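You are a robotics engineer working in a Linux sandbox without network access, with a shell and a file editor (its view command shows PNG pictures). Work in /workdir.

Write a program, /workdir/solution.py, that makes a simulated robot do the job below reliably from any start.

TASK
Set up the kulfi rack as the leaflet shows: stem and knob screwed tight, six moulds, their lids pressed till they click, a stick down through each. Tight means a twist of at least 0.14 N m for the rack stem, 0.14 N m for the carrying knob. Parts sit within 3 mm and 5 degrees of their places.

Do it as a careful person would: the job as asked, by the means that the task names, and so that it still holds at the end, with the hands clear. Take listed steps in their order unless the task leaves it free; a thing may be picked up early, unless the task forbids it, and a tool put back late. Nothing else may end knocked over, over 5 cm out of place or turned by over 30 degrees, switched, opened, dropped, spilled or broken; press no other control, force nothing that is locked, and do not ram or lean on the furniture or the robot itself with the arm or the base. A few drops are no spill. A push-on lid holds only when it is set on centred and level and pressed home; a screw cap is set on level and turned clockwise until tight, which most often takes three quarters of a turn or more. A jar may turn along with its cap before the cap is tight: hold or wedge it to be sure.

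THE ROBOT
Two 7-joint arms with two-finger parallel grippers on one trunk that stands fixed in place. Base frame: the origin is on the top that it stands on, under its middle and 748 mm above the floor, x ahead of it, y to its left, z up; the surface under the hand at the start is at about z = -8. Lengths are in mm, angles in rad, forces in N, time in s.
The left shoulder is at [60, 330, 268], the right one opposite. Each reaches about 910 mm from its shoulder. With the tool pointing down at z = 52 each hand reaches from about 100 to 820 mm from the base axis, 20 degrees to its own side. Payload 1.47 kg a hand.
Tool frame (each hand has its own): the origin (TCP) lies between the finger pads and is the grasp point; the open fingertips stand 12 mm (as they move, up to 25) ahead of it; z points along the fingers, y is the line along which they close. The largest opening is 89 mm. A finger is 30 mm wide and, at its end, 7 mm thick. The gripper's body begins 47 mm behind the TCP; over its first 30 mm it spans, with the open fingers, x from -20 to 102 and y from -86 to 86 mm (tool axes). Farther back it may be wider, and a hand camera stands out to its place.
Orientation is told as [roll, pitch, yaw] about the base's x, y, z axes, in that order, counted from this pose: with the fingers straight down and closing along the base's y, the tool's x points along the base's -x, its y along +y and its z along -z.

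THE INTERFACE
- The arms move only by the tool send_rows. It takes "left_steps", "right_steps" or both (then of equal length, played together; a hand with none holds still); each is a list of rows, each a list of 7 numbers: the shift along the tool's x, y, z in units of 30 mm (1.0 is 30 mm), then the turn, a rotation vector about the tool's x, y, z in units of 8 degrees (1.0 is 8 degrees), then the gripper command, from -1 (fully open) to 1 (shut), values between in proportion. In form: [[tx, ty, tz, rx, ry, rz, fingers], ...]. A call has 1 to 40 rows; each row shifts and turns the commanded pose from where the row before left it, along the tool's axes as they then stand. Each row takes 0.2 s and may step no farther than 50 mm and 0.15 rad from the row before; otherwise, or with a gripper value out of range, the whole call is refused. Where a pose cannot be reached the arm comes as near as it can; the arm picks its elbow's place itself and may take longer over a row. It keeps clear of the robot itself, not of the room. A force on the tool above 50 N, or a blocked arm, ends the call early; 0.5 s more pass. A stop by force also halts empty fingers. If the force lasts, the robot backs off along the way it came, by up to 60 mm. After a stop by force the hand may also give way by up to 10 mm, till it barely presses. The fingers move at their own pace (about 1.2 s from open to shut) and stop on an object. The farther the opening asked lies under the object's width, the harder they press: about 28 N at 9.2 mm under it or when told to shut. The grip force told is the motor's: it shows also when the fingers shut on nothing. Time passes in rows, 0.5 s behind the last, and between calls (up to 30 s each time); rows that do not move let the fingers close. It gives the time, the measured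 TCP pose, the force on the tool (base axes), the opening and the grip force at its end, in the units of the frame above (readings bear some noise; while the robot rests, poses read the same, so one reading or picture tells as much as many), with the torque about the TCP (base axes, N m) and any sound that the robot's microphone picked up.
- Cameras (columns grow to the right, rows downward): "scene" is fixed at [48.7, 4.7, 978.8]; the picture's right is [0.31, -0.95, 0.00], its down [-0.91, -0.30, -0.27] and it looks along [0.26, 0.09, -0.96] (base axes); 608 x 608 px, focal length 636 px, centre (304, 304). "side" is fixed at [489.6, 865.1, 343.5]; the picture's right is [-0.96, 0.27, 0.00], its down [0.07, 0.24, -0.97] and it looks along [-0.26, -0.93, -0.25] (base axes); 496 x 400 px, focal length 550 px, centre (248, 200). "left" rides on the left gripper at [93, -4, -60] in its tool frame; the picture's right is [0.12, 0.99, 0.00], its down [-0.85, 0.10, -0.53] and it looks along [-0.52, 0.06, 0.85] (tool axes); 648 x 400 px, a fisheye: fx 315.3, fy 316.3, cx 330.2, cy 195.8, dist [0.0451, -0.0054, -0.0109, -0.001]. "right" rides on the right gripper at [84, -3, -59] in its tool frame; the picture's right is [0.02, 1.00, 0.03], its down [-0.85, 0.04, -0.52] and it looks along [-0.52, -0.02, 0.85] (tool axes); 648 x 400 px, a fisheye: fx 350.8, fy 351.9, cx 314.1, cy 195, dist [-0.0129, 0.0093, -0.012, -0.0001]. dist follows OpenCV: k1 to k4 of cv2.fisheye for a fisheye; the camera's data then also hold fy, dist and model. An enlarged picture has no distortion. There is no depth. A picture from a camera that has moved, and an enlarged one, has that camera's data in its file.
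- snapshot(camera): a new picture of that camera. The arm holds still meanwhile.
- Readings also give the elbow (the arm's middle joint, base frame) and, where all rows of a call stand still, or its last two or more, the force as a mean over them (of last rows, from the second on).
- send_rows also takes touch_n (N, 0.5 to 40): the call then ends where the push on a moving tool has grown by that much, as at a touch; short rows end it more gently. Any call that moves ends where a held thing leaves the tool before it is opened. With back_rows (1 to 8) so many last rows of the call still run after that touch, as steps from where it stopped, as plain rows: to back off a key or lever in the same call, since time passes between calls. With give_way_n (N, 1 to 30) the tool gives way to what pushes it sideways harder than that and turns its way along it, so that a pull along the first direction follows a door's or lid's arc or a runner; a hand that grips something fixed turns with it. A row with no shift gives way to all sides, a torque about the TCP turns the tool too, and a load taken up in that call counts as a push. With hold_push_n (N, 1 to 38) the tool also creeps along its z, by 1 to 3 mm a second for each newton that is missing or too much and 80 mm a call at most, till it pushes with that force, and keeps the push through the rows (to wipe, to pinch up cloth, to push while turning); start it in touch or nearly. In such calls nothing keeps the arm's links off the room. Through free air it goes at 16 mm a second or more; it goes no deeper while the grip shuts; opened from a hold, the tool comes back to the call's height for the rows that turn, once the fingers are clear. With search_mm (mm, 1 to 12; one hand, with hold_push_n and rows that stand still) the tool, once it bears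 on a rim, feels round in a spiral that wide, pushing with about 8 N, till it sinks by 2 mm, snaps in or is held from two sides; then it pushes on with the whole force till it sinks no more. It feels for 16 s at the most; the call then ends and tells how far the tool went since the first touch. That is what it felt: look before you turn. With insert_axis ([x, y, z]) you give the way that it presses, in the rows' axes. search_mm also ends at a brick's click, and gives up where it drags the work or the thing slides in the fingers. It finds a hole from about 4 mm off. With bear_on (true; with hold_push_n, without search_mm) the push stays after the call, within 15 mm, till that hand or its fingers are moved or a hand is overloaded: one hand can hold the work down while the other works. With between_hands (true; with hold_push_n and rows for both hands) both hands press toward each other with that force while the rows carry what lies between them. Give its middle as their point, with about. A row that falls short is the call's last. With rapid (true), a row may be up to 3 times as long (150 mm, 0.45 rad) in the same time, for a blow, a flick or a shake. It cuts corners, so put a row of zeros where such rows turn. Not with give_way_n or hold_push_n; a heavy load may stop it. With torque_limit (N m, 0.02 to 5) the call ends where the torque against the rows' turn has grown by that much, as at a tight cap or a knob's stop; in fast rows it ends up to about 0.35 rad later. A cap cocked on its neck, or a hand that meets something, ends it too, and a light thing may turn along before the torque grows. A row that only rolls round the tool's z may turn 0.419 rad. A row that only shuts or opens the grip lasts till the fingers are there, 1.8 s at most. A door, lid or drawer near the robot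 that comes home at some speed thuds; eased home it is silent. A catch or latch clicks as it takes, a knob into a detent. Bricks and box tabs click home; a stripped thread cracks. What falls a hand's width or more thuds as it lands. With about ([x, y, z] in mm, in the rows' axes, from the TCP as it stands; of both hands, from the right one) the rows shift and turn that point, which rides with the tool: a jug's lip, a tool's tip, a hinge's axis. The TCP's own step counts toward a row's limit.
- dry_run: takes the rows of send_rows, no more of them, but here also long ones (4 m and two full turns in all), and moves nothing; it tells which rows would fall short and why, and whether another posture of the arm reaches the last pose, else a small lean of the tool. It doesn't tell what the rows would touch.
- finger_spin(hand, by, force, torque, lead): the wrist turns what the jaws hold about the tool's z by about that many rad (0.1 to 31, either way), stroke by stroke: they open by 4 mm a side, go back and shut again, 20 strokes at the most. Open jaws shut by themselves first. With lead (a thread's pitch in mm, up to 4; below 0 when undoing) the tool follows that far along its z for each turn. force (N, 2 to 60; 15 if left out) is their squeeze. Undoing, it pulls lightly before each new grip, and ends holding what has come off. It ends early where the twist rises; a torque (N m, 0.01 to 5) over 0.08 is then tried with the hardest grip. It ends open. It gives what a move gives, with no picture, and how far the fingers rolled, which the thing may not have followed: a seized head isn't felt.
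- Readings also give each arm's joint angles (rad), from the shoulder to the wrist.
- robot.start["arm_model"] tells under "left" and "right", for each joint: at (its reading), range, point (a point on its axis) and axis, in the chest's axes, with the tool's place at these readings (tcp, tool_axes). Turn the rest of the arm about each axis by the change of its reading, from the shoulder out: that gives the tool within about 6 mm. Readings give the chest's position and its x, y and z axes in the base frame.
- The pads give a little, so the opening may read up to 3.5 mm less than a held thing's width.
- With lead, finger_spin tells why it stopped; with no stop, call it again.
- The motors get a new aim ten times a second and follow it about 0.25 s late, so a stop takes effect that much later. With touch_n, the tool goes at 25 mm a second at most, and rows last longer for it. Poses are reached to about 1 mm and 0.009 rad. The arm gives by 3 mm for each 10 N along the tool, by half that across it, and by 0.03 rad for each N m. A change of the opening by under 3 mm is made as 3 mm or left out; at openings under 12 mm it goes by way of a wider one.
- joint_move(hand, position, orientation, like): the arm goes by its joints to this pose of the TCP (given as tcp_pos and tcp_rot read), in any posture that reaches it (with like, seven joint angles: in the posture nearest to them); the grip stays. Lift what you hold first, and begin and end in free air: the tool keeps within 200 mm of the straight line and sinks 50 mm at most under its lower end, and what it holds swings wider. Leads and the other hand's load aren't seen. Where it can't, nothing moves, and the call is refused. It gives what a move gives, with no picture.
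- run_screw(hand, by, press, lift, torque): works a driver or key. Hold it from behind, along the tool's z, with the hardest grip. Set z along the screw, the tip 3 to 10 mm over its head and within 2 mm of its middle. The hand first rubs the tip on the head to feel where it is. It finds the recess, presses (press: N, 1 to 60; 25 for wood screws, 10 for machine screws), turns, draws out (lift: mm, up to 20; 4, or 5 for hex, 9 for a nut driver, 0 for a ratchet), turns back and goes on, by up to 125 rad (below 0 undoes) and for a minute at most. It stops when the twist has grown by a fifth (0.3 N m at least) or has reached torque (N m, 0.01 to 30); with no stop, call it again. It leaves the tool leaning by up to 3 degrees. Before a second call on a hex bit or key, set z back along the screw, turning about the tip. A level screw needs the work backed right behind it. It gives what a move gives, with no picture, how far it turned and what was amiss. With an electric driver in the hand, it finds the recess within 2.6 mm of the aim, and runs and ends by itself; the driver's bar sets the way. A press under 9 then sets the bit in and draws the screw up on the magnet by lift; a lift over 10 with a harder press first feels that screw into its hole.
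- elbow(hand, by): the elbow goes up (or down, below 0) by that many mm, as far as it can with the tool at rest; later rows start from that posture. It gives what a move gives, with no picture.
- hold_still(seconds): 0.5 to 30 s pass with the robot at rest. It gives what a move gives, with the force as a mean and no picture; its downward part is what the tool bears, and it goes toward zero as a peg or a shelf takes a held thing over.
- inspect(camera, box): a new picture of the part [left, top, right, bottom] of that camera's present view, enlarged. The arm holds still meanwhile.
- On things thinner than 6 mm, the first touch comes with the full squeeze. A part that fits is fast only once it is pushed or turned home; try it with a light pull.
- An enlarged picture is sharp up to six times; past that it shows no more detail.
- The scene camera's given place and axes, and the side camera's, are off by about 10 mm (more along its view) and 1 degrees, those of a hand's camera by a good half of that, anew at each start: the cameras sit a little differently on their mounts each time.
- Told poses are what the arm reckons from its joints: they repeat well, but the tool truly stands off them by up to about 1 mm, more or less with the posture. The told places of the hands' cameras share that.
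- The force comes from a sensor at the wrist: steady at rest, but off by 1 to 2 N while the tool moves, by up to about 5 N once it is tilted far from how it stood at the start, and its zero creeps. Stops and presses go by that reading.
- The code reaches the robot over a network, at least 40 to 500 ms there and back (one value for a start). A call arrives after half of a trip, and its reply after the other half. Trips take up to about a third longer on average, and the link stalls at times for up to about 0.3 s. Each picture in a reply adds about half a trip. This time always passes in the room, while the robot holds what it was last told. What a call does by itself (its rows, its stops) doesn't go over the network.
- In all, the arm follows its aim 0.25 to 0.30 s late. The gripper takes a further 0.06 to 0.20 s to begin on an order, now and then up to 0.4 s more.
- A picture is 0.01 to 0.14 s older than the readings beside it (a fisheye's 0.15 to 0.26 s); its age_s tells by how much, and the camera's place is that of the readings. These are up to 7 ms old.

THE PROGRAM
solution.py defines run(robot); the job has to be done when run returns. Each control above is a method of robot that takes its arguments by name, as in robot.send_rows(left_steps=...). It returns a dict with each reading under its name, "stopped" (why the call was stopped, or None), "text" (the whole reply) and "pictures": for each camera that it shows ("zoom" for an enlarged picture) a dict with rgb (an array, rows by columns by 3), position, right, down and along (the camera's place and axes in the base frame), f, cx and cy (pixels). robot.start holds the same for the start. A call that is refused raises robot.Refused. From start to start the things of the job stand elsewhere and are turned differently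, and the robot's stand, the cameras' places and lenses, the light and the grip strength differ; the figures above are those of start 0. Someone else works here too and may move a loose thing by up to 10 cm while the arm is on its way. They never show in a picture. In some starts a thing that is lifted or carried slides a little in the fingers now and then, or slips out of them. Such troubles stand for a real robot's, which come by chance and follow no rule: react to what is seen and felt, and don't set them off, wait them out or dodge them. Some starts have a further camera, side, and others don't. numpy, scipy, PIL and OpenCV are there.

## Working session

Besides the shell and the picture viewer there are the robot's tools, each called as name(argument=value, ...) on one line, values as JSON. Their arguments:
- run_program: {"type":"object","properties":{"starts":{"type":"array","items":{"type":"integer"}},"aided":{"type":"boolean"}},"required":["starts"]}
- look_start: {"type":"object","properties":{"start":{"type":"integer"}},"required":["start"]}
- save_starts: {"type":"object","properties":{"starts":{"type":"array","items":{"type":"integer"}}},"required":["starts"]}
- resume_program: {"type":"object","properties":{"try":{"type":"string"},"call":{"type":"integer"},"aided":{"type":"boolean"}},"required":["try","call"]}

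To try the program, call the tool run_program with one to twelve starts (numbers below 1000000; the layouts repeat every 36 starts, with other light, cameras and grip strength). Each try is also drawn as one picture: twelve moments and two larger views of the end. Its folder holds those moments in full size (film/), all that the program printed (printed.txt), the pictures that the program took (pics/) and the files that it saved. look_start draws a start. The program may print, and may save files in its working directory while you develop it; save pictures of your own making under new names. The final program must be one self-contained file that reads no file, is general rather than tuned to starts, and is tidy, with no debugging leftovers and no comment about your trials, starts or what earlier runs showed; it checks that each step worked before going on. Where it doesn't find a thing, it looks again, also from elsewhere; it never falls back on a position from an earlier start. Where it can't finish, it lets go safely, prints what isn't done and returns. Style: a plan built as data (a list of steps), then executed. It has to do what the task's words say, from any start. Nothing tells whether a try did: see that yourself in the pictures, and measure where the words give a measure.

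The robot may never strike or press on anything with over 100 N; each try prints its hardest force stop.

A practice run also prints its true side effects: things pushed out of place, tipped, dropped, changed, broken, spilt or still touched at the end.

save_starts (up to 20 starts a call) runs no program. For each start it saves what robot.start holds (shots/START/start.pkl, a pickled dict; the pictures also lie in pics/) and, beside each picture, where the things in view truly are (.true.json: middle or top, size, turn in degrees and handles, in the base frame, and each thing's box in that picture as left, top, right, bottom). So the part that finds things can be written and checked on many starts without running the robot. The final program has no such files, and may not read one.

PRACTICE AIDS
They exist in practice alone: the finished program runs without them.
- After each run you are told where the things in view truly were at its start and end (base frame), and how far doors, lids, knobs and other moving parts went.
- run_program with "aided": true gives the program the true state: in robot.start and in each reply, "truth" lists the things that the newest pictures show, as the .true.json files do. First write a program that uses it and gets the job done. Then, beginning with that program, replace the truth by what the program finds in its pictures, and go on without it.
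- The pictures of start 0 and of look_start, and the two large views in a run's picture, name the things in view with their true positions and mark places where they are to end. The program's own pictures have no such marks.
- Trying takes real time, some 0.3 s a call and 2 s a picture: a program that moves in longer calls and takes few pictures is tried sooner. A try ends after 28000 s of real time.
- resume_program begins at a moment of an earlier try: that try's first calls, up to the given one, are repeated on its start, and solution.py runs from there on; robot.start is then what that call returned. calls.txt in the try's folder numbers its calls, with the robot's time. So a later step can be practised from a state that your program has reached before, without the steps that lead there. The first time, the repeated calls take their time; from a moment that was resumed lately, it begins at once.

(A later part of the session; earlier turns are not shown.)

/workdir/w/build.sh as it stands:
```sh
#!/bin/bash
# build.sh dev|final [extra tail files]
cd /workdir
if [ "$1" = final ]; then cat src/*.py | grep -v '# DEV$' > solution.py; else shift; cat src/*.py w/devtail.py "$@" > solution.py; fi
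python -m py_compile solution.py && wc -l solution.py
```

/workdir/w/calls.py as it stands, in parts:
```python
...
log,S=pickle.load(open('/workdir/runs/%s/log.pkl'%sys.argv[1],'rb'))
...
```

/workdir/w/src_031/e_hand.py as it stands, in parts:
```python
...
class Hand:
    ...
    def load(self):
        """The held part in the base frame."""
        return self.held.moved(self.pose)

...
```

```bash
cd /workdir/w; export OMP_NUM_THREADS=1; cat calls.py; python - <<'E'
import pickle,numpy as np
np.set_printoptions(suppress=True,precision=2,linewidth=200)
L,S=pickle.load(open('/workdir/runs/034_start251727/log.pkl','rb')); L=[l for l in L if not isinstance(l[2],str)]
for i,(n,k,o) in enumerate(L):
    c=716+i
    if (858<=c<=880 or 912<=c<=926 or 963<=c<=976) and 'left_tcp_pos' in o: print(c,n,o['left_tcp_pos'],o['left_tcp_rot'],'w',o['left_width'],o['left_finger_force'],o['left_ft_force'],(o['stopped'] or '')[:70])
E
```

```text
import sys,pickle,numpy as np
np.set_printoptions(suppress=True,precision=2,linewidth=200)
log,S=pickle.load(open('/workdir/runs/%s/log.pkl'%sys.argv[1],'rb'))
base=S[-1]['call']-0 if False else 0
n=int(sys.argv[4]) if len(sys.argv)>4 else 0
for name,k,o in log:
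    n+=not isinstance(o,str)
    if not int(sys.argv[2])<=n<=int(sys.argv[3]): continue
    h=k.get('hand') or k.get('camera') or ('left' if 'left_steps' in k else 'right' if 'right_steps' in k else None)
    if isinstance(o,str): print(n,'REFUSED',name,h,np.array(k.get('position')),np.array(k.get('like'))); continue
    if name in('snapshot','inspect','hold_still'): print(n,name,h); continue
    print(n,name[:5],h[0],len(k.get(h+'_steps',[])) or '',k.get('touch_n',''),np.round(o[h+'_tcp_pos'],1),'q',np.array(o[h+'_joint angles']),'w',o[h+'_width'],'F',np.round(o[h+'_ft_force']),('like',np.array(k['like'])) if 'like' in k and np.abs(np.array(k['like'])-o[h+'_joint angles']).max()>0.15 else '',(o['stopped'] or '')[:60])
858 hold_still [229.5, -61.9, 174.3] [-0.033, 0.498, -0.014] w 88.8 0.0 [-0.3, -0.5, 0.5] 
860 joint_move [169.1, -35.0, 120.2] [-0.002, -0.213, 2.517] w 88.8 0.0 [-0.2, -0.1, 0.6] 
861 send_rows [169.5, -35.2, 120.3] [-0.002, -0.213, 2.517] w 17.9 0.1 [-0.4, -0.2, 0.6] 
862 send_rows [169.1, -35.2, 80.2] [0.005, -0.22, 2.515] w 17.9 0.1 [-0.4, -0.5, 0.4] 
863 hold_still [169.6, -35.2, 80.4] [0.005, -0.22, 2.515] w 17.9 0.0 [-0.5, -0.2, 0.6] 
865 send_rows [168.8, -35.2, 62.2] [-0.003, -0.215, 2.508] w 17.9 0.1 [-0.3, -0.5, 0.6] 
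866 send_rows [168.1, -34.4, 20.4] [-0.003, -0.216, 2.499] w 17.9 0.0 [-0.7, 0.1, 1.8] stopped in row 12 (left hand): the force on the tool changed by as muc
867 send_rows [168.0, -34.5, 20.3] [-0.002, -0.215, 2.499] w 17.9 0.0 [-1.4, 1.8, 6.5] 
868 send_rows [168.5, -35.4, 19.9] [0.0, -0.223, 2.496] w 4.8 25.4 [-1.9, 0.3, 4.9] 
869 send_rows [168.1, -34.6, 119.3] [0.002, -0.222, 2.501] w 4.8 26.0 [-0.4, -0.5, 0.7] 
870 joint_move [246.6, -105.1, 139.4] [0.002, -0.235, 2.78] w 4.8 26.6 [-0.6, -0.5, 0.8] 
871 send_rows [246.8, -106.8, 60.6] [-0.004, -0.23, 2.78] w 4.8 26.0 [-0.2, -0.6, 0.8] 
872 send_rows [246.7, -105.4, 27.6] [0.002, -0.227, 2.787] w 4.8 25.7 [-0.6, -0.3, 1.4] stopped in row 9 (left hand): the force on the tool changed by as much
873 send_rows [246.7, -105.7, 28.1] [0.002, -0.225, 2.787] w 18.8 0.1 [-0.9, -1.1, 1.9] 
874 send_rows [247.3, -106.0, 138.3] [0.002, -0.227, 2.787] w 18.8 0.1 [-0.4, -0.3, 0.7] 
875 joint_move [283.1, -114.0, 260.1] [-0.03, 0.494, 2.251] w 18.8 0.0 [-0.6, -0.6, 1.2] 
876 send_rows [283.0, -114.0, 260.1] [-0.031, 0.496, 2.248] w 88.8 0.0 [-0.4, -0.4, 1.0] 
877 hold_still [283.0, -114.0, 260.1] [-0.031, 0.496, 2.248] w 88.8 0.1 [-0.5, -0.5, 1.0] 
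879 joint_move [376.3, -126.2, 245.6] [-0.028, 0.094, 3.126] w 88.8 0.2 [-0.8, -0.2, 0.7] 
880 hold_still [376.3, -125.9, 245.8] [-0.026, 0.096, 3.122] w 88.8 0.1 [-0.8, -0.2, 0.8] 
912 joint_move [244.6, -104.4, 125.7] [-0.003, 0.002, -0.353] w 88.8 0.1 [-0.6, -0.5, 0.7] 
913 send_rows [244.8, -104.2, 125.4] [-0.003, 0.002, -0.353] w 18.5 0.1 [-0.3, -0.5, 0.9] 
914 send_rows [243.3, -104.1, 84.7] [0.004, 0.002, -0.356] w 18.5 0.1 [-0.7, -0.7, 0.6] 
915 hold_still [243.7, -104.1, 85.6] [0.002, 0.002, -0.356] w 18.5 0.0 [-0.6, -0.8, 0.9] 
917 send_rows [243.6, -104.3, 67.1] [0.002, 0.002, -0.356] w 18.5 0.1 [-0.5, -0.8, 0.9] 
918 send_rows [243.4, -105.0, 25.5] [0.0, 0.005, -0.351] w 18.5 0.0 [-0.4, -0.6, 1.3] stopped in row 12 (left hand): the force on the tool changed by as muc
919 send_rows [243.3, -105.0, 25.5] [0.0, 0.004, -0.351] w 18.8 0.2 [-1.3, 1.0, 5.1] 
920 send_rows [243.5, -105.6, 25.1] [-0.002, 0.002, -0.351] w 4.8 26.3 [-0.9, -0.6, 4.5] 
921 send_rows [243.8, -104.9, 123.9] [0.0, 0.002, -0.349] w 0.0 8.7 [-0.6, -0.9, 0.4] 
922 hold_still [243.8, -104.9, 123.5] [0.0, 0.002, -0.351] w 0.0 22.4 [-0.4, -0.7, 0.8] 
923 joint_move [243.8, -104.9, 123.5] [0.0, 0.002, -0.351] w 0.0 22.8 [-0.4, -0.8, 0.8] stopped (left hand): the held thing left the tool; the commanded pose 
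924 joint_move [384.4, 22.4, 266.7] [-0.025, 0.101, 2.424] w 0.0 22.5 [-0.5, -0.5, 0.9] 
925 send_rows [384.3, 22.2, 266.4] [-0.026, 0.101, 2.422] w 88.8 0.2 [-0.5, -0.4, 0.9] 
926 hold_still [384.3, 22.2, 266.4] [-0.026, 0.101, 2.422] w 88.8 0.1 [-0.3, -0.5, 0.5] 
964 joint_move [233.4, -101.6, 125.5] [0.003, 0.007, -0.346] w 88.8 0.1 [-0.4, -0.8, 0.3] 
965 send_rows [233.3, -101.7, 125.3] [0.0, 0.005, -0.349] w 18.5 0.2 [-0.4, -0.3, 0.7] 
966 send_rows [233.5, -101.1, 86.5] [0.0, 0.007, -0.339] w 18.5 0.1 [-0.7, -0.3, 0.4] 
967 hold_still [233.6, -100.6, 86.3] [0.0, 0.007, -0.339] w 18.5 0.1 [-0.6, -0.5, 0.5] 
969 send_rows [232.7, -101.0, 66.6] [0.002, 0.009, -0.339] w 18.5 0.1 [-0.5, -0.8, 0.6] 
970 send_rows [232.2, -102.3, 25.5] [0.0, 0.007, -0.339] w 18.5 0.1 [-0.4, -0.3, 1.5] stopped in row 12 (left hand): the force on the tool changed by as muc
971 send_rows [232.2, -102.4, 25.4] [0.0, 0.005, -0.337] w 18.5 0.1 [-1.4, 1.5, 5.4] 
972 send_rows [232.8, -102.8, 24.9] [0.0, 0.003, -0.34] w 4.8 26.7 [0.0, -0.4, 2.6] 
973 send_rows [232.2, -102.0, 124.0] [-0.002, 0.003, -0.34] w 4.8 26.2 [-0.3, -0.8, 0.6] 
974 joint_move [352.5, -18.4, 181.4] [-0.486, -0.672, 1.991] w 4.8 26.3 [-1.4, -0.2, 0.5] 
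975 joint_move [363.2, 21.6, 368.9] [-0.827, 1.567, -2.441] w 4.8 26.6 [-1.7, -0.6, 0.5] 
976 send_rows [363.6, 23.2, 263.7] [-2.11, 1.571, 2.557] w 4.8 26.3 [-1.6, -0.8, 0.9] 
```

```bash
cd /workdir/w; export OMP_NUM_THREADS=1; ./build.sh final; cp -r ../src src_035; cp ../solution.py final_035.py; cd ..; awk 'length>120{print FILENAME": "FNR}' solution.py; grep -n -i 'dev\b\|dev_\|print(\|open(\|truth\|pickle' solution.py
```

```text
2287 solution.py
2277:                print(f"{name}: {trouble}")
2287:    print("Not done: " + "; ".join(name for name, *_ in to_do) if to_do else "The kulfi rack is set up.")
```

run_program(starts=[244100,177763,942687,447637,39434,105182,870692,630276,521098,771725,957803,261208], aided=false)

```text
start 244100: the program ran to its end; ended at 1011 s after 626 calls; force stops 0; side effects: none; picture: runs/035_start244100/film.png
truly, at the start (base frame, mm): mould rack middle [331.0, -141.0, 35.0], turned -88.0 degrees; kulfi mould middle [135.0, -120.0, 35.0], turned -154.0 degrees; bamboo stick middle [543.0, -110.0, 69.0], turned 112.0 degrees; kulfi mould middle [212.0, 173.0, 42.0], turned 66.0 degrees; bamboo stick middle [523.0, -67.0, 69.0], turned 112.0 degrees; kulfi mould middle [298.0, 71.0, 42.0], turned -149.0 degrees; bamboo stick middle [507.0, -27.0, 69.0], turned 112.0 degrees; kulfi mould middle [119.0, 125.0, 35.0], turned -91.0 degrees; bamboo stick middle [494.0, 14.0, 69.0], turned 112.0 degrees; kulfi mould middle [435.0, -10.0, 42.0], turned 146.0 degrees; bamboo stick middle [479.0, 50.0, 69.0], turned 112.0 degrees; kulfi mould middle [432.0, 171.0, 42.0], turned 128.0 degrees; bamboo stick middle [462.0, 94.0, 69.0], turned 112.0 degrees; rack stem middle [546.0, -211.0, 61.0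], turned -126.0 degrees; carrying knob middle [482.0, -275.0, 20.0], turned -25.0 degrees; mould lid middle [135.0, -29.0, 5.0], turned -57.0 degrees
truly, at the end (base frame, mm): mould rack middle [335.0, -143.0, 35.0], turned -82.0 degrees; kulfi mould middle [326.0, -83.0, 47.0], turned -100.0 degrees; bamboo stick middle [279.0, -120.0, 74.0], turned 98.0 degrees; kulfi mould middle [344.0, -202.0, 47.0], turned 66.0 degrees; bamboo stick middle [382.0, -106.0, 74.0], turned 121.0 degrees; kulfi mould middle [280.0, -120.0, 47.0], turned -136.0 degrees; bamboo stick middle [326.0, -83.0, 74.0], turned 170.0 degrees; kulfi mould middle [392.0, -165.0, 47.0], turned -47.0 degrees; bamboo stick middle [287.0, -178.0, 74.0], turned 48.0 degrees; kulfi mould middle [382.0, -106.0, 47.0], turned 37.0 degrees; bamboo stick middle [344.0, -203.0, 74.0], turned 138.0 degrees; kulfi mould middle [288.0, -178.0, 47.0], turned 101.0 degrees; bamboo stick middle [392.0, -165.0, 74.0], turned 138.0 degrees; rack stem middle [335.0, -143.0, 104.0], turned -46.0 degrees; carrying knob middle [335.0, -143.0, 161.0], turned -96.0 degrees; mould lid middle [288.0, -178.0, 86.0], turned -161.0 degrees
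The kulfi rack is set up.

start 177763: the program ran to its end; ended at 1124 s after 649 calls; force stops 0; side effects: none; picture: runs/035_start177763/film.png
truly, at the start (base frame, mm): mould rack middle [259.0, -94.0, 38.0], turned -58.0 degrees; kulfi mould middle [95.0, 183.0, 47.0], turned -145.0 degrees; bamboo stick middle [448.0, -82.0, 77.0], turned 104.0 degrees; kulfi mould middle [153.0, 173.0, 47.0], turned 151.0 degrees; bamboo stick middle [437.0, -35.0, 77.0], turned 104.0 degrees; kulfi mould middle [63.0, -109.0, 39.0], turned -28.0 degrees; bamboo stick middle [426.0, 12.0, 77.0], turned 104.0 degrees; kulfi mould middle [225.0, 40.0, 47.0], turned -97.0 degrees; bamboo stick middle [418.0, 65.0, 77.0], turned 104.0 degrees; kulfi mould middle [334.0, 36.0, 47.0], turned 20.0 degrees; bamboo stick middle [403.0, 107.0, 77.0], turned 104.0 degrees; kulfi mould middle [214.0, 241.0, 47.0], turned 29.0 degrees; bamboo stick middle [391.0, 154.0, 77.0], turned 104.0 degrees; rack stem middle [476.0, -168.0, 68.0], turned -84.0 degrees; carrying knob middle [498.0, -259.0, 22.0], turned -176.0 degrees; mould lid middle [127.0, 60.0, 13.0], turned 14.0 degrees
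truly, at the end (base frame, mm): mould rack middle [260.0, -93.0, 38.0], turned -55.0 degrees; kulfi mould middle [231.0, -155.0, 52.0], turned -173.0 degrees; bamboo stick middle [289.0, -31.0, 82.0], turned -175.0 degrees; kulfi mould middle [193.0, -99.0, 52.0], turned -76.0 degrees; bamboo stick middle [327.0, -89.0, 82.0], turned 124.0 degrees; kulfi mould middle [222.0, -38.0, 52.0], turned 96.0 degrees; bamboo stick middle [222.0, -37.0, 82.0], turned 174.0 degrees; kulfi mould middle [327.0, -89.0, 52.0], turned -146.0 degrees; bamboo stick middle [193.0, -99.0, 82.0], turned 116.0 degrees; kulfi mould middle [289.0, -31.0, 52.0], turned 136.0 degrees; bamboo stick middle [231.0, -154.0, 82.0], turned 5.0 degrees; kulfi mould middle [298.0, -148.0, 52.0], turned 31.0 degrees; bamboo stick middle [297.0, -148.0, 82.0], turned 133.0 degrees; rack stem middle [260.0, -93.0, 117.0], turned 66.0 degrees; carrying knob middle [260.0, -93.0, 181.0], turned 1.0 degrees; mould lid middle [193.0, -99.0, 96.0], turned -155.0 degrees
put mould 2 in: the fingers missed the mould
The kulfi rack is set up.

start 942687: the program ran to its end; ended at 1150 s after 688 calls; force stops 0; side effects: none; picture: runs/035_start942687/film.png
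truly, at the start (base frame, mm): mould rack middle [184.0, 96.0, 33.0], turned 88.0 degrees; kulfi mould middle [298.0, 335.0, 41.0], turned -24.0 degrees; bamboo stick middle [416.0, 12.0, 68.0], turned 82.0 degrees; kulfi mould middle [252.0, 269.0, 41.0], turned 13.0 degrees; bamboo stick middle [425.0, 55.0, 68.0], turned 97.0 degrees; kulfi mould middle [150.0, 272.0, 34.0], turned -30.0 degrees; bamboo stick middle [432.0, 94.0, 68.0], turned 82.0 degrees; kulfi mould middle [179.0, 391.0, 34.0], turned 158.0 degrees; bamboo stick middle [434.0, 138.0, 68.0], turned 82.0 degrees; kulfi mould middle [285.0, -26.0, 41.0], turned 118.0 degrees; bamboo stick middle [441.0, 185.0, 68.0], turned 82.0 degrees; kulfi mould middle [394.0, 382.0, 41.0], turned 179.0 degrees; bamboo stick middle [447.0, 224.0, 68.0], turned 82.0 degrees; rack stem middle [372.0, -82.0, 60.0], turned -2.0 degrees; carrying knob middle [336.0, 32.0, 19.0], turned 86.0 degrees; mould lid middle [128.0, -95.0, 11.0], turned 174.0 degrees
truly, at the end (base frame, mm): mould rack middle [187.0, 95.0, 33.0], turned 84.0 degrees; kulfi mould middle [138.0, 131.0, 46.0], turned -73.0 degrees; bamboo stick middle [138.0, 131.0, 73.0], turned 94.0 degrees; kulfi mould middle [194.0, 156.0, 46.0], turned -92.0 degrees; bamboo stick middle [242.0, 121.0, 73.0], turned 171.0 degrees; kulfi mould middle [237.0, 59.0, 46.0], turned -23.0 degrees; bamboo stick middle [194.0, 156.0, 73.0], turned 44.0 degrees; kulfi mould middle [132.0, 71.0, 46.0], turned 103.0 degrees; bamboo stick middle [132.0, 71.0, 73.0], turned 128.0 degrees; kulfi mould middle [243.0, 120.0, 46.0], turned -107.0 degrees; bamboo stick middle [180.0, 35.0, 73.0], turned 1.0 degrees; kulfi mould middle [181.0, 35.0, 46.0], turned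 147.0 degrees; bamboo stick middle [236.0, 59.0, 73.0], turned 69.0 degrees; rack stem middle [187.0, 95.0, 104.0], turned -128.0 degrees; carrying knob middle [187.0, 95.0, 161.0], turned 116.0 degrees; mould lid middle [194.0, 156.0, 85.0], turned 145.0 degrees
put mould 6 in: the fingers met something on their way to the mould
The kulfi rack is set up.

start 447637: the program ran to its end; ended at 1061 s after 622 calls; force stops 0; side effects: none; picture: runs/035_start447637/film.png
truly, at the start (base frame, mm): mould rack middle [310.0, -52.0, 38.0], turned -77.0 degrees; kulfi mould middle [305.0, 152.0, 46.0], turned 94.0 degrees; bamboo stick middle [531.0, -38.0, 75.0], turned 101.0 degrees; kulfi mould middle [189.0, 213.0, 46.0], turned 122.0 degrees; bamboo stick middle [523.0, 9.0, 75.0], turned 83.0 degrees; kulfi mould middle [139.0, 56.0, 38.0], turned 66.0 degrees; bamboo stick middle [513.0, 50.0, 75.0], turned 101.0 degrees; kulfi mould middle [255.0, 237.0, 46.0], turned 72.0 degrees; bamboo stick middle [506.0, 101.0, 75.0], turned 101.0 degrees; kulfi mould middle [424.0, 94.0, 46.0], turned 42.0 degrees; bamboo stick middle [495.0, 142.0, 75.0], turned 101.0 degrees; kulfi mould middle [329.0, 251.0, 46.0], turned -126.0 degrees; bamboo stick middle [486.0, 193.0, 75.0], turned 101.0 degrees; rack stem middle [557.0, -152.0, 66.0], turned -128.0 degrees; carrying knob middle [505.0, -230.0, 22.0], turned -18.0 degrees; mould lid middle [151.0, -44.0, 6.0], turned 131.0 degrees
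truly, at the end (base frame, mm): mould rack middle [313.0, -50.0, 38.0], turned -80.0 degrees; kulfi mould middle [301.0, 14.0, 51.0], turned -171.0 degrees; bamboo stick middle [301.0, 14.0, 80.0], turned 164.0 degrees; kulfi mould middle [264.0, -92.0, 51.0], turned 32.0 degrees; bamboo stick middle [362.0, -8.0, 80.0], turned 87.0 degrees; kulfi mould middle [252.0, -27.0, 51.0], turned -140.0 degrees; bamboo stick middle [251.0, -28.0, 80.0], turned 70.0 degrees; kulfi mould middle [325.0, -113.0, 51.0], turned 81.0 degrees; bamboo stick middle [264.0, -91.0, 80.0], turned 180.0 degrees; kulfi mould middle [363.0, -8.0, 51.0], turned -83.0 degrees; bamboo stick middle [325.0, -113.0, 80.0], turned 131.0 degrees; kulfi mould middle [375.0, -71.0, 51.0], turned -77.0 degrees; bamboo stick middle [375.0, -71.0, 80.0], turned 47.0 degrees; rack stem middle [313.0, -50.0, 113.0], turned 47.0 degrees; carrying knob middle [313.0, -50.0, 175.0], turned -83.0 degrees; mould lid middle [363.0, -8.0, 93.0], turned 116.0 degrees
The kulfi rack is set up.

start 39434: the program ran to its end; ended at 1137 s after 608 calls; force stops 0; side effects: none; picture: runs/035_start39434/film.png
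truly, at the start (base frame, mm): mould rack middle [288.0, -36.0, 37.0], turned 176.0 degrees; kulfi mould middle [281.0, 108.0, 45.0], turned 179.0 degrees; bamboo stick middle [445.0, -83.0, 75.0], turned 82.0 degrees; kulfi mould middle [93.0, 235.0, 37.0], turned 76.0 degrees; bamboo stick middle [452.0, -37.0, 75.0], turned 82.0 degrees; kulfi mould middle [108.0, 51.0, 37.0], turned -104.0 degrees; bamboo stick middle [458.0, 10.0, 75.0], turned 82.0 degrees; kulfi mould middle [243.0, 174.0, 45.0], turned -27.0 degrees; bamboo stick middle [463.0, 61.0, 75.0], turned 84.0 degrees; kulfi mould middle [352.0, 123.0, 45.0], turned -13.0 degrees; bamboo stick middle [471.0, 102.0, 75.0], turned 82.0 degrees; kulfi mould middle [439.0, 219.0, 45.0], turned -178.0 degrees; bamboo stick middle [477.0, 149.0, 75.0], turned 82.0 degrees; rack stem middle [465.0, -205.0, 65.0], turned -111.0 degrees; carrying knob middle [438.0, -284.0, 21.0], turned -8.0 degrees; mould lid middle [41.0, -156.0, 5.0], turned -126.0 degrees
truly, at the end (base frame, mm): mould rack middle [290.0, -36.0, 37.0], turned -172.0 degrees; kulfi mould middle [315.0, 24.0, 50.0], turned -108.0 degrees; bamboo stick middle [249.0, 15.0, 80.0], turned 117.0 degrees; kulfi mould middle [354.0, -27.0, 50.0], turned 78.0 degrees; bamboo stick middle [314.0, 24.0, 80.0], turned 102.0 degrees; kulfi mould middle [226.0, -46.0, 50.0], turned 77.0 degrees; bamboo stick middle [226.0, -46.0, 80.0], turned 48.0 degrees; kulfi mould middle [266.0, -97.0, 50.0], turned 36.0 degrees; bamboo stick middle [265.0, -97.0, 80.0], turned 124.0 degrees; kulfi mould middle [249.0, 16.0, 50.0], turned 110.0 degrees; bamboo stick middle [330.0, -87.0, 80.0], turned 121.0 degrees; kulfi mould middle [330.0, -87.0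, 50.0], turned -114.0 degrees; bamboo stick middle [354.0, -26.0, 80.0], turned 42.0 degrees; rack stem middle [290.0, -36.0, 112.0], turned 164.0 degrees; carrying knob middle [290.0, -36.0, 174.0], turned 54.0 degrees; mould lid middle [266.0, -97.0, 93.0], turned 149.0 degrees
The kulfi rack is set up.

start 105182: the program ran to its end; ended at 1230 s after 600 calls; force stops 0; side effects: none; picture: runs/035_start105182/film.png
truly, at the start (base frame, mm): mould rack middle [323.0, 48.0, 29.0], turned -94.0 degrees; kulfi mould middle [118.0, 92.0, 29.0], turned 43.0 degrees; bamboo stick middle [550.0, 244.0, 64.0], turned -97.0 degrees; kulfi mould middle [220.0, 359.0, 9.0], turned -92.0 degrees; bamboo stick middle [540.0, 202.0, 64.0], turned -97.0 degrees; kulfi mould middle [347.0, 262.0, 37.0], turned -39.0 degrees; bamboo stick middle [535.0, 159.0, 64.0], turned -97.0 degrees; kulfi mould middle [211.0, 299.0, 10.0], turned -101.0 degrees; bamboo stick middle [530.0, 116.0, 64.0], turned -97.0 degrees; kulfi mould middle [421.0, 213.0, 37.0], turned 134.0 degrees; bamboo stick middle [524.0, 73.0, 64.0], turned -97.0 degrees; kulfi mould middle [470.0, 344.0, 37.0], turned -165.0 degrees; bamboo stick middle [519.0, 30.0, 64.0], turned -97.0 degrees; rack stem middle [491.0, -95.0, 55.0], turned 55.0 degrees; carrying knob middle [430.0, 111.0, 15.0], turned 89.0 degrees; mould lid middle [189.0, 164.0, -1.0], turned 14.0 degrees
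truly, at the end (base frame, mm): mould rack middle [323.0, 47.0, 29.0], turned -94.0 degrees; kulfi mould middle [327.0, 107.0, 41.0], turned 179.0 degrees; bamboo stick middle [550.0, 244.0, 64.0], turned -97.0 degrees; kulfi mould middle [329.0, 332.0, 17.0], turned -52.0 degrees; bamboo stick middle [540.0, 202.0, 64.0], turned -97.0 degrees; kulfi mould middle [272.0, 80.0, 41.0], turned 156.0 degrees; bamboo stick middle [535.0, 159.0, 64.0], turned -97.0 degrees; kulfi mould middle [318.0, -14.0, 41.0], turned 174.0 degrees; bamboo stick middle [529.0, 116.0, 64.0], turned -97.0 degrees; kulfi mould middle [377.0, 73.0, 41.0], turned -90.0 degrees; bamboo stick middle [524.0, 73.0, 64.0], turned -97.0 degrees; kulfi mould middle [268.0, 20.0, 41.0], turned -170.0 degrees; bamboo stick middle [519.0, 30.0, 64.0], turned -97.0 degrees; rack stem middle [323.0, 47.0, 99.0], turned 29.0 degrees; carrying knob middle [323.0, 47.0, 156.0], turned 118.0 degrees; mould lid middle [189.0, 164.0, -1.0], turned 14.0 degrees
put mould 6 in: no clear way was found
put mould 6 in: no clear way was found
put mould 6 in: no clear way was found
put mould 6 in: no clear way was found
take the hands clear: no clear way was found
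take the hands clear: no clear way was found
take the hands clear: no clear way was found
take the hands clear: no clear way was found
Not done: put mould 6 in; set lid 1 on; click lid 1 home; set lid 2 on; click lid 2 home; set lid 3 on; click lid 3 home; set lid 4 on; click lid 4 home; set lid 5 on; click lid 5 home; set lid 6 on; click lid 6 home; put stick 1 in; put stick 2 in; put stick 3 in; put stick 4 in; put stick 5 in; put stick 6 in; take the hands clear

start 870692: the program ran to its end; ended at 1124 s after 649 calls; force stops 0; side effects: none; picture: runs/035_start870692/film.png
truly, at the start (base frame, mm): mould rack middle [226.0, 12.0, 29.0], turned -98.0 degrees; kulfi mould middle [272.0, 145.0, 37.0], turned -45.0 degrees; bamboo stick middle [505.0, -33.0, 64.0], turned 88.0 degrees; kulfi mould middle [294.0, 305.0, 37.0], turned 111.0 degrees; bamboo stick middle [507.0, 10.0, 64.0], turned 88.0 degrees; kulfi mould middle [357.0, 211.0, 37.0], turned 154.0 degrees; bamboo stick middle [509.0, 54.0, 64.0], turned 88.0 degrees; kulfi mould middle [162.0, 186.0, 29.0], turned -47.0 degrees; bamboo stick middle [511.0, 97.0, 64.0], turned 88.0 degrees; kulfi mould middle [460.0, 151.0, 37.0], turned -176.0 degrees; bamboo stick middle [513.0, 141.0, 64.0], turned 88.0 degrees; kulfi mould middle [549.0, 236.0, 37.0], turned -7.0 degrees; bamboo stick middle [514.0, 184.0, 64.0], turned 88.0 degrees; rack stem middle [472.0, -140.0, 56.0], turned -33.0 degrees; carrying knob middle [475.0, -257.0, 15.0], turned -21.0 degrees; mould lid middle [154.0, -223.0, 3.0], turned 142.0 degrees
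truly, at the end (base frame, mm): mould rack middle [269.0, 12.0, 29.0], turned -89.0 degrees; kulfi mould middle [320.0, 43.0, 42.0], turned 148.0 degrees; bamboo stick middle [267.0, 72.0, 69.0], turned 39.0 degrees; kulfi mould middle [269.0, -48.0, 42.0], turned 143.0 degrees; bamboo stick middle [319.0, 43.0, 69.0], turned 72.0 degrees; kulfi mould middle [216.0, 41.0, 42.0], turned -176.0 degrees; bamboo stick middle [216.0, 42.0, 69.0], turned 11.0 degrees; kulfi mould middle [267.0, 73.0, 42.0], turned 63.0 degrees; bamboo stick middle [216.0, -19.0, 69.0], turned 61.0 degrees; kulfi mould middle [217.0, -19.0, 42.0], turned -138.0 degrees; bamboo stick middle [269.0, -48.0, 69.0], turned 13.0 degrees; kulfi mould middle [321.0, -17.0, 42.0], turned 101.0 degrees; bamboo stick middle [321.0, -16.0, 69.0], turned 51.0 degrees; rack stem middle [269.0, 12.0, 99.0], turned 141.0 degrees; carrying knob middle [269.0, 12.0, 157.0], turned 8.0 degrees; mould lid middle [217.0, -19.0, 81.0], turned 9.0 degrees
set the knob on: the knob stuck 10 mm over its place
The kulfi rack is set up.

start 630276: the program ran to its end; ended at 1288 s after 611 calls; force stops 0; side effects: none; picture: runs/035_start630276/film.png
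truly, at the start (base frame, mm): mould rack middle [274.0, 90.0, 36.0], turned -15.0 degrees; kulfi mould middle [294.0, 215.0, 44.0], turned 96.0 degrees; bamboo stick middle [519.0, 42.0, 72.0], turned 79.0 degrees; kulfi mould middle [292.0, 311.0, 44.0], turned -179.0 degrees; bamboo stick middle [527.0, 85.0, 72.0], turned 79.0 degrees; kulfi mould middle [370.0, 189.0, 44.0], turned -33.0 degrees; bamboo stick middle [535.0, 128.0, 72.0], turned 79.0 degrees; kulfi mould middle [403.0, 290.0, 44.0], turned 0.0 degrees; bamboo stick middle [546.0, 173.0, 72.0], turned 79.0 degrees; kulfi mould middle [460.0, 241.0, 44.0], turned -20.0 degrees; bamboo stick middle [555.0, 218.0, 72.0], turned 65.0 degrees; kulfi mould middle [474.0, 311.0, 44.0], turned 20.0 degrees; bamboo stick middle [562.0, 259.0, 72.0], turned 79.0 degrees; rack stem middle [490.0, -54.0, 63.0], turned -90.0 degrees; carrying knob middle [422.0, -125.0, 22.0], turned -35.0 degrees; mould lid middle [110.0, -193.0, 6.0], turned -25.0 degrees
truly, at the end (base frame, mm): mould rack middle [279.0, 85.0, 36.0], turned -6.0 degrees; kulfi mould middle [314.0, 134.0, 49.0], turned 127.0 degrees; bamboo stick middle [313.0, 134.0, 76.0], turned 53.0 degrees; kulfi mould middle [219.0, 90.0, 49.0], turned 54.0 degrees; bamboo stick middle [253.0, 141.0, 76.0], turned 3.0 degrees; kulfi mould middle [253.0, 141.0, 49.0], turned -89.0 degrees; bamboo stick middle [219.0, 90.0, 76.0], turned 105.0 degrees; kulfi mould middle [304.0, 29.0, 49.0], turned 11.0 degrees; bamboo stick middle [243.0, 36.0, 76.0], turned 81.0 degrees; kulfi mould middle [243.0, 36.0, 49.0], turned -28.0 degrees; bamboo stick middle [304.0, 29.0, 76.0], turned 1.0 degrees; kulfi mould middle [340.0, 78.0, 49.0], turned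 24.0 degrees; bamboo stick middle [339.0, 78.0, 76.0], turned 54.0 degrees; rack stem middle [279.0, 85.0, 107.0], turned -12.0 degrees; carrying knob middle [279.0, 85.0, 165.0], turned 51.0 degrees; mould lid middle [304.0, 29.0, 89.0], turned -85.0 degrees
The kulfi rack is set up.

start 521098: the program ran to its end; ended at 1252 s after 616 calls; force stops 0; side effects: none; picture: runs/035_start521098/film.png
truly, at the start (base frame, mm): mould rack middle [331.0, -14.0, 40.0], turned -77.0 degrees; kulfi mould middle [215.0, 127.0, 48.0], turned 110.0 degrees; bamboo stick middle [531.0, 14.0, 77.0], turned 101.0 degrees; kulfi mould middle [304.0, 129.0, 48.0], turned 130.0 degrees; bamboo stick middle [520.0, 62.0, 77.0], turned 108.0 degrees; kulfi mould middle [283.0, 327.0, 48.0], turned 100.0 degrees; bamboo stick middle [516.0, 110.0, 77.0], turned 101.0 degrees; kulfi mould middle [313.0, 189.0, 48.0], turned 114.0 degrees; bamboo stick middle [508.0, 154.0, 77.0], turned 101.0 degrees; kulfi mould middle [396.0, 198.0, 48.0], turned 32.0 degrees; bamboo stick middle [497.0, 197.0, 77.0], turned 101.0 degrees; kulfi mould middle [348.0, 325.0, 48.0], turned 116.0 degrees; bamboo stick middle [491.0, 245.0, 77.0], turned 101.0 degrees; rack stem middle [534.0, -83.0, 68.0], turned 24.0 degrees; carrying knob middle [500.0, -183.0, 24.0], turned 10.0 degrees; mould lid middle [237.0, -259.0, 9.0], turned 108.0 degrees
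truly, at the end (base frame, mm): mould rack middle [335.0, -14.0, 40.0], turned -77.0 degrees; kulfi mould middle [320.0, 50.0, 53.0], turned -174.0 degrees; bamboo stick middle [380.0, 31.0, 82.0], turned 120.0 degrees; kulfi mould middle [381.0, 31.0, 53.0], turned 73.0 degrees; bamboo stick middle [320.0, 50.0, 82.0], turned 72.0 degrees; kulfi mould middle [397.0, -31.0, 53.0], turned 157.0 degrees; bamboo stick middle [273.0, 6.0, 82.0], turned 149.0 degrees; kulfi mould middle [273.0, 6.0, 53.0], turned 131.0 degrees; bamboo stick middle [287.0, -59.0, 82.0], turned -159.0 degrees; kulfi mould middle [287.0, -59.0, 53.0], turned 78.0 degrees; bamboo stick middle [350.0, -77.0, 82.0], turned 153.0 degrees; kulfi mould middle [349.0, -76.0, 53.0], turned -151.0 degrees; bamboo stick middle [397.0, -31.0, 82.0], turned 167.0 degrees; rack stem middle [335.0, -14.0, 115.0], turned -143.0 degrees; carrying knob middle [335.0, -14.0, 176.0], turned -88.0 degrees; mould lid middle [349.0, -76.0, 95.0], turned 41.0 degrees
The kulfi rack is set up.

start 771725: the program ran to its end; ended at 1249 s after 665 calls; force stops 0; side effects: none; picture: runs/035_start771725/film.png
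truly, at the start (base frame, mm): mould rack middle [317.0, -7.0, 34.0], turned -72.0 degrees; kulfi mould middle [107.0, -73.0, 35.0], turned 108.0 degrees; bamboo stick middle [523.0, -12.0, 73.0], turned 95.0 degrees; kulfi mould middle [172.0, 109.0, 35.0], turned -177.0 degrees; bamboo stick middle [522.0, 32.0, 73.0], turned 95.0 degrees; kulfi mould middle [221.0, 179.0, 43.0], turned 128.0 degrees; bamboo stick middle [518.0, 81.0, 73.0], turned 95.0 degrees; kulfi mould middle [207.0, 280.0, 43.0], turned -176.0 degrees; bamboo stick middle [511.0, 129.0, 73.0], turned 95.0 degrees; kulfi mould middle [436.0, 48.0, 43.0], turned 2.0 degrees; bamboo stick middle [507.0, 181.0, 73.0], turned 95.0 degrees; kulfi mould middle [325.0, 322.0, 43.0], turned 175.0 degrees; bamboo stick middle [503.0, 225.0, 73.0], turned 95.0 degrees; rack stem middle [531.0, -96.0, 64.0], turned -38.0 degrees; carrying knob middle [505.0, -215.0, 18.0], turned -81.0 degrees; mould lid middle [350.0, -301.0, 10.0], turned 89.0 degrees
truly, at the end (base frame, mm): mould rack middle [320.0, -5.0, 34.0], turned -70.0 degrees; kulfi mould middle [276.0, -58.0, 48.0], turned -21.0 degrees; bamboo stick middle [296.0, 58.0, 79.0], turned 47.0 degrees; kulfi mould middle [296.0, 58.0, 48.0], turned -92.0 degrees; bamboo stick middle [363.0, 47.0, 79.0], turned 120.0 degrees; kulfi mould middle [253.0, 6.0, 48.0], turned -117.0 degrees; bamboo stick middle [253.0, 7.0, 79.0], turned 64.0 degrees; kulfi mould middle [344.0, -69.0, 48.0], turned -180.0 degrees; bamboo stick middle [276.0, -58.0, 79.0], turned 115.0 degrees; kulfi mould middle [363.0, 47.0, 48.0], turned -80.0 degrees; bamboo stick middle [344.0, -68.0, 79.0], turned 10.0 degrees; kulfi mould middle [387.0, -17.0, 48.0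], turned -119.0 degrees; bamboo stick middle [386.0, -16.0, 79.0], turned 70.0 degrees; rack stem middle [320.0, -5.0, 113.0], turned 171.0 degrees; carrying knob middle [320.0, -5.0, 177.0], turned 49.0 degrees; mould lid middle [387.0, -17.0, 92.0], turned -145.0 degrees
put mould 4 in: the mould isn't where it was
The kulfi rack is set up.

start 957803: the program ran to its end; ended at 1133 s after 657 calls; force stops 0; side effects: none; picture: runs/035_start957803/film.png
truly, at the start (base frame, mm): mould rack middle [276.0, -44.0, 35.0], turned 173.0 degrees; kulfi mould middle [124.0, 195.0, 36.0], turned -141.0 degrees; bamboo stick middle [477.0, -82.0, 74.0], turned 81.0 degrees; kulfi mould middle [227.0, 191.0, 43.0], turned 120.0 degrees; bamboo stick middle [484.0, -34.0, 74.0], turned 81.0 degrees; kulfi mould middle [249.0, 97.0, 43.0], turned 78.0 degrees; bamboo stick middle [492.0, 19.0, 74.0], turned 61.0 degrees; kulfi mould middle [301.0, 278.0, 43.0], turned 36.0 degrees; bamboo stick middle [500.0, 62.0, 74.0], turned 81.0 degrees; kulfi mould middle [373.0, 176.0, 43.0], turned -54.0 degrees; bamboo stick middle [505.0, 115.0, 74.0], turned 85.0 degrees; kulfi mould middle [504.0, 222.0, 43.0], turned -5.0 degrees; bamboo stick middle [515.0, 163.0, 74.0], turned 74.0 degrees; rack stem middle [464.0, -165.0, 65.0], turned -127.0 degrees; carrying knob middle [405.0, -109.0, 19.0], turned -138.0 degrees; mould lid middle [63.0, -235.0, 2.0], turned 53.0 degrees
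truly, at the end (base frame, mm): mould rack middle [277.0, -44.0, 35.0], turned 171.0 degrees; kulfi mould middle [234.0, -97.0, 49.0], turned 160.0 degrees; bamboo stick middle [320.0, 9.0, 79.0], turned 101.0 degrees; kulfi mould middle [210.0, -34.0, 49.0], turned -13.0 degrees; bamboo stick middle [254.0, 20.0, 79.0], turned 40.0 degrees; kulfi mould middle [320.0, 9.0, 49.0], turned 147.0 degrees; bamboo stick middle [211.0, -34.0, 79.0], turned 32.0 degrees; kulfi mould middle [301.0, -107.0, 49.0], turned 64.0 degrees; bamboo stick middle [234.0, -96.0, 79.0], turned 1.0 degrees; kulfi mould middle [254.0, 20.0, 49.0], turned 18.0 degrees; bamboo stick middle [301.0, -107.0, 79.0], turned 51.0 degrees; kulfi mould middle [344.0, -56.0, 49.0], turned 178.0 degrees; bamboo stick middle [344.0, -56.0, 79.0], turned 75.0 degrees; rack stem middle [277.0, -44.0, 113.0], turned 104.0 degrees; carrying knob middle [277.0, -44.0, 178.0], turned 108.0 degrees; mould lid middle [344.0, -56.0, 93.0], turned -40.0 degrees
The kulfi rack is set up.

start 261208: the program ran to its end; ended at 1140 s after 587 calls; force stops 0; side effects: none; picture: runs/035_start261208/film.png
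truly, at the start (base frame, mm): mould rack middle [314.0, 54.0, 29.0], turned -102.0 degrees; kulfi mould middle [116.0, 3.0, 29.0], turned 113.0 degrees; bamboo stick middle [520.0, 18.0, 65.0], turned 96.0 degrees; kulfi mould middle [295.0, 236.0, 37.0], turned -94.0 degrees; bamboo stick middle [518.0, 59.0, 65.0], turned 96.0 degrees; kulfi mould middle [246.0, 364.0, 37.0], turned -134.0 degrees; bamboo stick middle [514.0, 103.0, 65.0], turned 96.0 degrees; kulfi mould middle [168.0, 79.0, 29.0], turned 128.0 degrees; bamboo stick middle [511.0, 152.0, 65.0], turned 97.0 degrees; kulfi mould middle [381.0, 195.0, 37.0], turned 22.0 degrees; bamboo stick middle [502.0, 195.0, 65.0], turned 96.0 degrees; kulfi mould middle [490.0, 365.0, 37.0], turned 49.0 degrees; bamboo stick middle [497.0, 236.0, 65.0], turned 96.0 degrees; rack stem middle [501.0, -68.0, 56.0], turned 148.0 degrees; carrying knob middle [524.0, -151.0, 14.0], turned -95.0 degrees; mould lid middle [156.0, -97.0, -1.0], turned 104.0 degrees
truly, at the end (base frame, mm): mould rack middle [315.0, 55.0, 29.0], turned -101.0 degrees; kulfi mould middle [257.0, 35.0, 42.0], turned -37.0 degrees; bamboo stick middle [269.0, 96.0, 70.0], turned 126.0 degrees; kulfi mould middle [269.0, 96.0, 42.0], turned -56.0 degrees; bamboo stick middle [374.0, 75.0, 70.0], turned 89.0 degrees; kulfi mould middle [303.0, -6.0, 42.0], turned -144.0 degrees; bamboo stick middle [327.0, 117.0, 70.0], turned 46.0 degrees; kulfi mould middle [374.0, 75.0, 42.0], turned 73.0 degrees; bamboo stick middle [256.0, 35.0, 70.0], turned 112.0 degrees; kulfi mould middle [327.0, 117.0, 42.0], turned 152.0 degrees; bamboo stick middle [303.0, -5.0, 70.0], turned 29.0 degrees; kulfi mould middle [362.0, 15.0, 42.0], turned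 79.0 degrees; bamboo stick middle [361.0, 16.0, 70.0], turned 68.0 degrees; rack stem middle [315.0, 55.0, 101.0], turned -173.0 degrees; carrying knob middle [315.0, 55.0, 160.0], turned 29.0 degrees; mould lid middle [269.0, 96.0, 82.0], turned -49.0 degrees
The kulfi rack is set up.
```

View /workdir/runs/035_start105182/film.png

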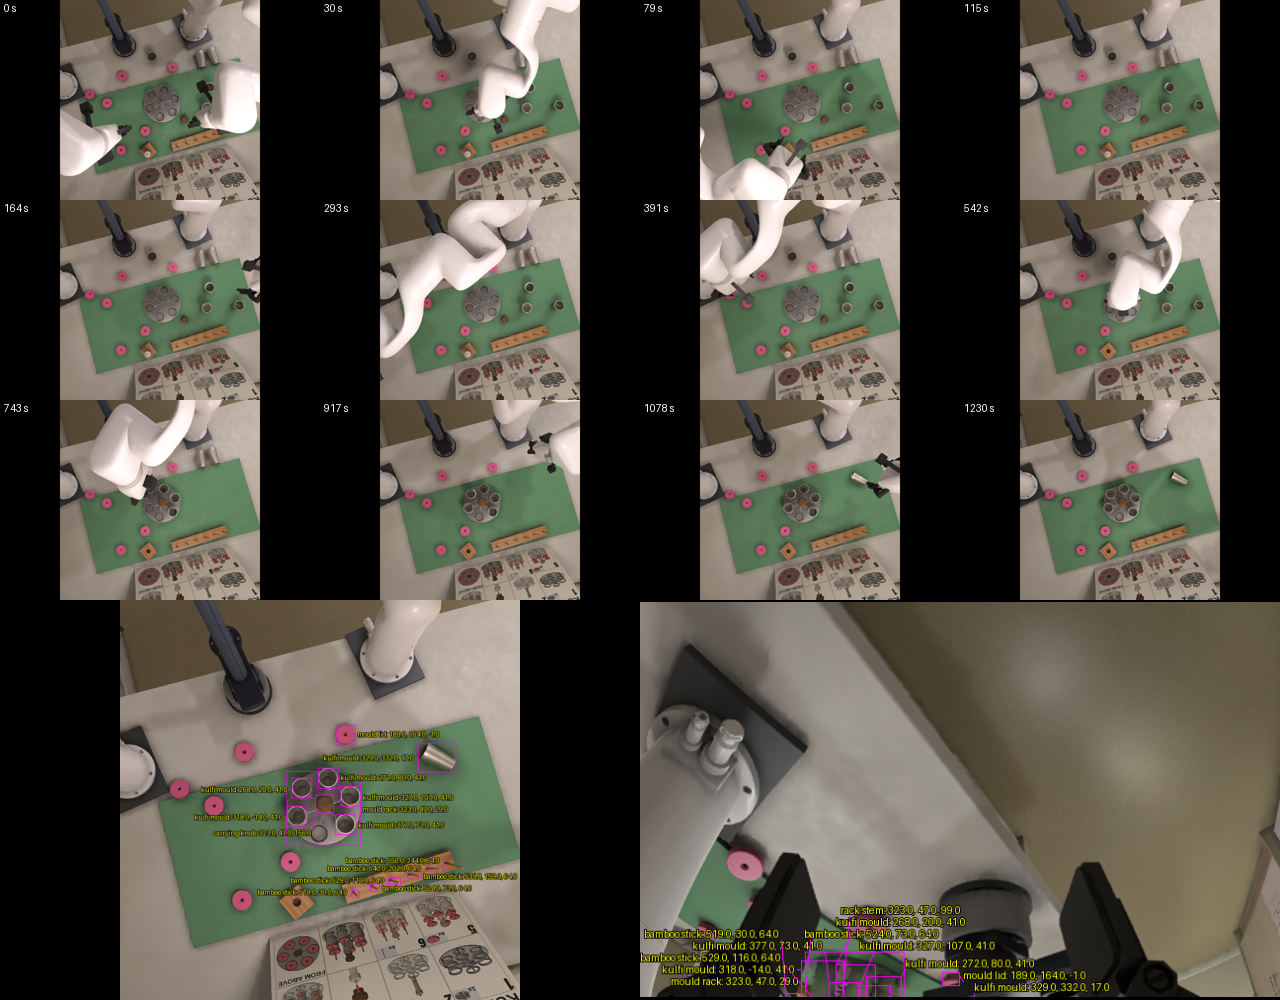

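```bash
cd /workdir/runs/035_start105182; tail -45 calls.txt; ls pics | tail -14; ls film; cat pics/$(ls pics | grep json | sort -n | tail -1)
```

```text
547 1112.1 s send_rows
548 1113.5 s joint_move
549 1115.2 s joint_move
550 1116.3 s joint_move
551 1117.5 s hold_still
552 1117.6 s snapshot
553 1120.7 s joint_move
554 1121.8 s hold_still
555 1121.9 s snapshot
556 1123.9 s joint_move
557 1125.8 s joint_move
558 1127.2 s joint_move
559 1129.6 s joint_move
560 1130.8 s send_rows
561 1135.9 s joint_move
562 1137.0 s hold_still
563 1137.1 s snapshot
564 1142.7 s joint_move
565 1146.0 s joint_move
566 1147.2 s hold_still
567 1147.3 s snapshot
568 1150.2 s joint_move
569 1151.4 s hold_still
570 1151.5 s snapshot
571 1154.3 s joint_move
572 1155.4 s hold_still
573 1155.5 s snapshot
574 1189.2 s joint_move
575 1206.0 s send_rows
576 1207.5 s joint_move
577 1209.0 s joint_move
578 1210.6 s joint_move
579 1212.2 s joint_move
580 1213.3 s joint_move
581 1214.8 s joint_move
582 1216.7 s joint_move
583 1218.0 s joint_move
584 1220.3 s joint_move
585 1222.4 s joint_move
586 1224.2 s joint_move
587 1225.9 s joint_move
588 1227.0 s joint_move
589 1228.7 s send_rows
590 1229.8 s hold_still
591 1229.9 s inspect
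611_left.json
611_left.png
614_left.json
614_left.png
623_right.json
623_right.png
627_left.json
627_left.png
630_left.json
630_left.png
633_left.json
633_left.png
652_zoom.json
652_zoom.png
00_0s.png
01_30s.png
02_79s.png
03_115s.png
04_164s.png
05_293s.png
06_391s.png
07_542s.png
08_743s.png
09_917s.png
10_1078s.png
11_1230s.png
{"position": [-208.9, -288.6, 198.7], "right": [-0.7672, 0.6414, 0.0048], "down": [0.4888, 0.5798, 0.6519], "along": [0.4153, 0.5025, -0.7583], "f": 1420.6, "cx": 366.0, "cy": 366.4, "age_s": 0.175}
```

```bash
cd /workdir/w; export OMP_NUM_THREADS=1; echo "UNTIL = 'find the parts'" > _tail.py; ./build.sh dev w/_tail.py
```

```text
2363 solution.py
```

run_program(starts=[105182], aided=true)

```text
start 105182: the program ran to its end; ended at 449 s after 209 calls; force stops 0; side effects: none; picture: runs/036_start105182/film.png
truly, at the start (base frame, mm): mould rack middle [323.0, 48.0, 29.0], turned -94.0 degrees; kulfi mould middle [118.0, 92.0, 29.0], turned 43.0 degrees; bamboo stick middle [550.0, 244.0, 64.0], turned -97.0 degrees; kulfi mould middle [220.0, 359.0, 9.0], turned -92.0 degrees; bamboo stick middle [540.0, 202.0, 64.0], turned -97.0 degrees; kulfi mould middle [347.0, 262.0, 37.0], turned -39.0 degrees; bamboo stick middle [535.0, 159.0, 64.0], turned -97.0 degrees; kulfi mould middle [211.0, 299.0, 10.0], turned -101.0 degrees; bamboo stick middle [530.0, 116.0, 64.0], turned -97.0 degrees; kulfi mould middle [421.0, 213.0, 37.0], turned 134.0 degrees; bamboo stick middle [524.0, 73.0, 64.0], turned -97.0 degrees; kulfi mould middle [470.0, 344.0, 37.0], turned -165.0 degrees; bamboo stick middle [519.0, 30.0, 64.0], turned -97.0 degrees; rack stem middle [491.0, -95.0, 55.0], turned 55.0 degrees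; carrying knob middle [430.0, 111.0, 15.0], turned 89.0 degrees; mould lid middle [189.0, 164.0, -1.0], turned 14.0 degrees
truly, at the end (base frame, mm): mould rack middle [323.0, 48.0, 29.0], turned -94.0 degrees; kulfi mould middle [118.0, 92.0, 29.0], turned 43.0 degrees; bamboo stick middle [550.0, 244.0, 64.0], turned -97.0 degrees; kulfi mould middle [220.0, 359.0, 9.0], turned -92.0 degrees; bamboo stick middle [540.0, 202.0, 64.0], turned -97.0 degrees; kulfi mould middle [347.0, 262.0, 37.0], turned -39.0 degrees; bamboo stick middle [535.0, 159.0, 64.0], turned -97.0 degrees; kulfi mould middle [211.0, 299.0, 10.0], turned -101.0 degrees; bamboo stick middle [530.0, 116.0, 64.0], turned -97.0 degrees; kulfi mould middle [421.0, 213.0, 37.0], turned 134.0 degrees; bamboo stick middle [524.0, 73.0, 64.0], turned -97.0 degrees; kulfi mould middle [470.0, 344.0, 37.0], turned -165.0 degrees; bamboo stick middle [519.0, 30.0, 64.0], turned -97.0 degrees; rack stem middle [491.0, -95.0, 55.0], turned 55.0 degrees; carrying knob middle [430.0, 111.0, 15.0], turned 89.0 degrees; mould lid middle [189.0, 164.0, -1.0], turned 14.0 degrees
lock', 'stick']
survey [135.1   8.9  20.4] None left ['stick block', 'stick']
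survey [293.2 -15.7  20.4] None left ['stick block', 'stick']
survey [488.9 136.   20.4] None left ['stick block', 'stick']
   examine stick block [533.7 133.8  13. ] tilt 0.6 moved [ 0.7 -0.3 -0.3] share 0.80 True
== [find the parts] call 205 sim 440 real 549 cpu 298
== [leave nothing in the hands] call 205 sim 440 real 549 cpu 298
== [take the hands clear] call 206 sim 449 real 553 cpu 298
The kulfi rack is set up.
```

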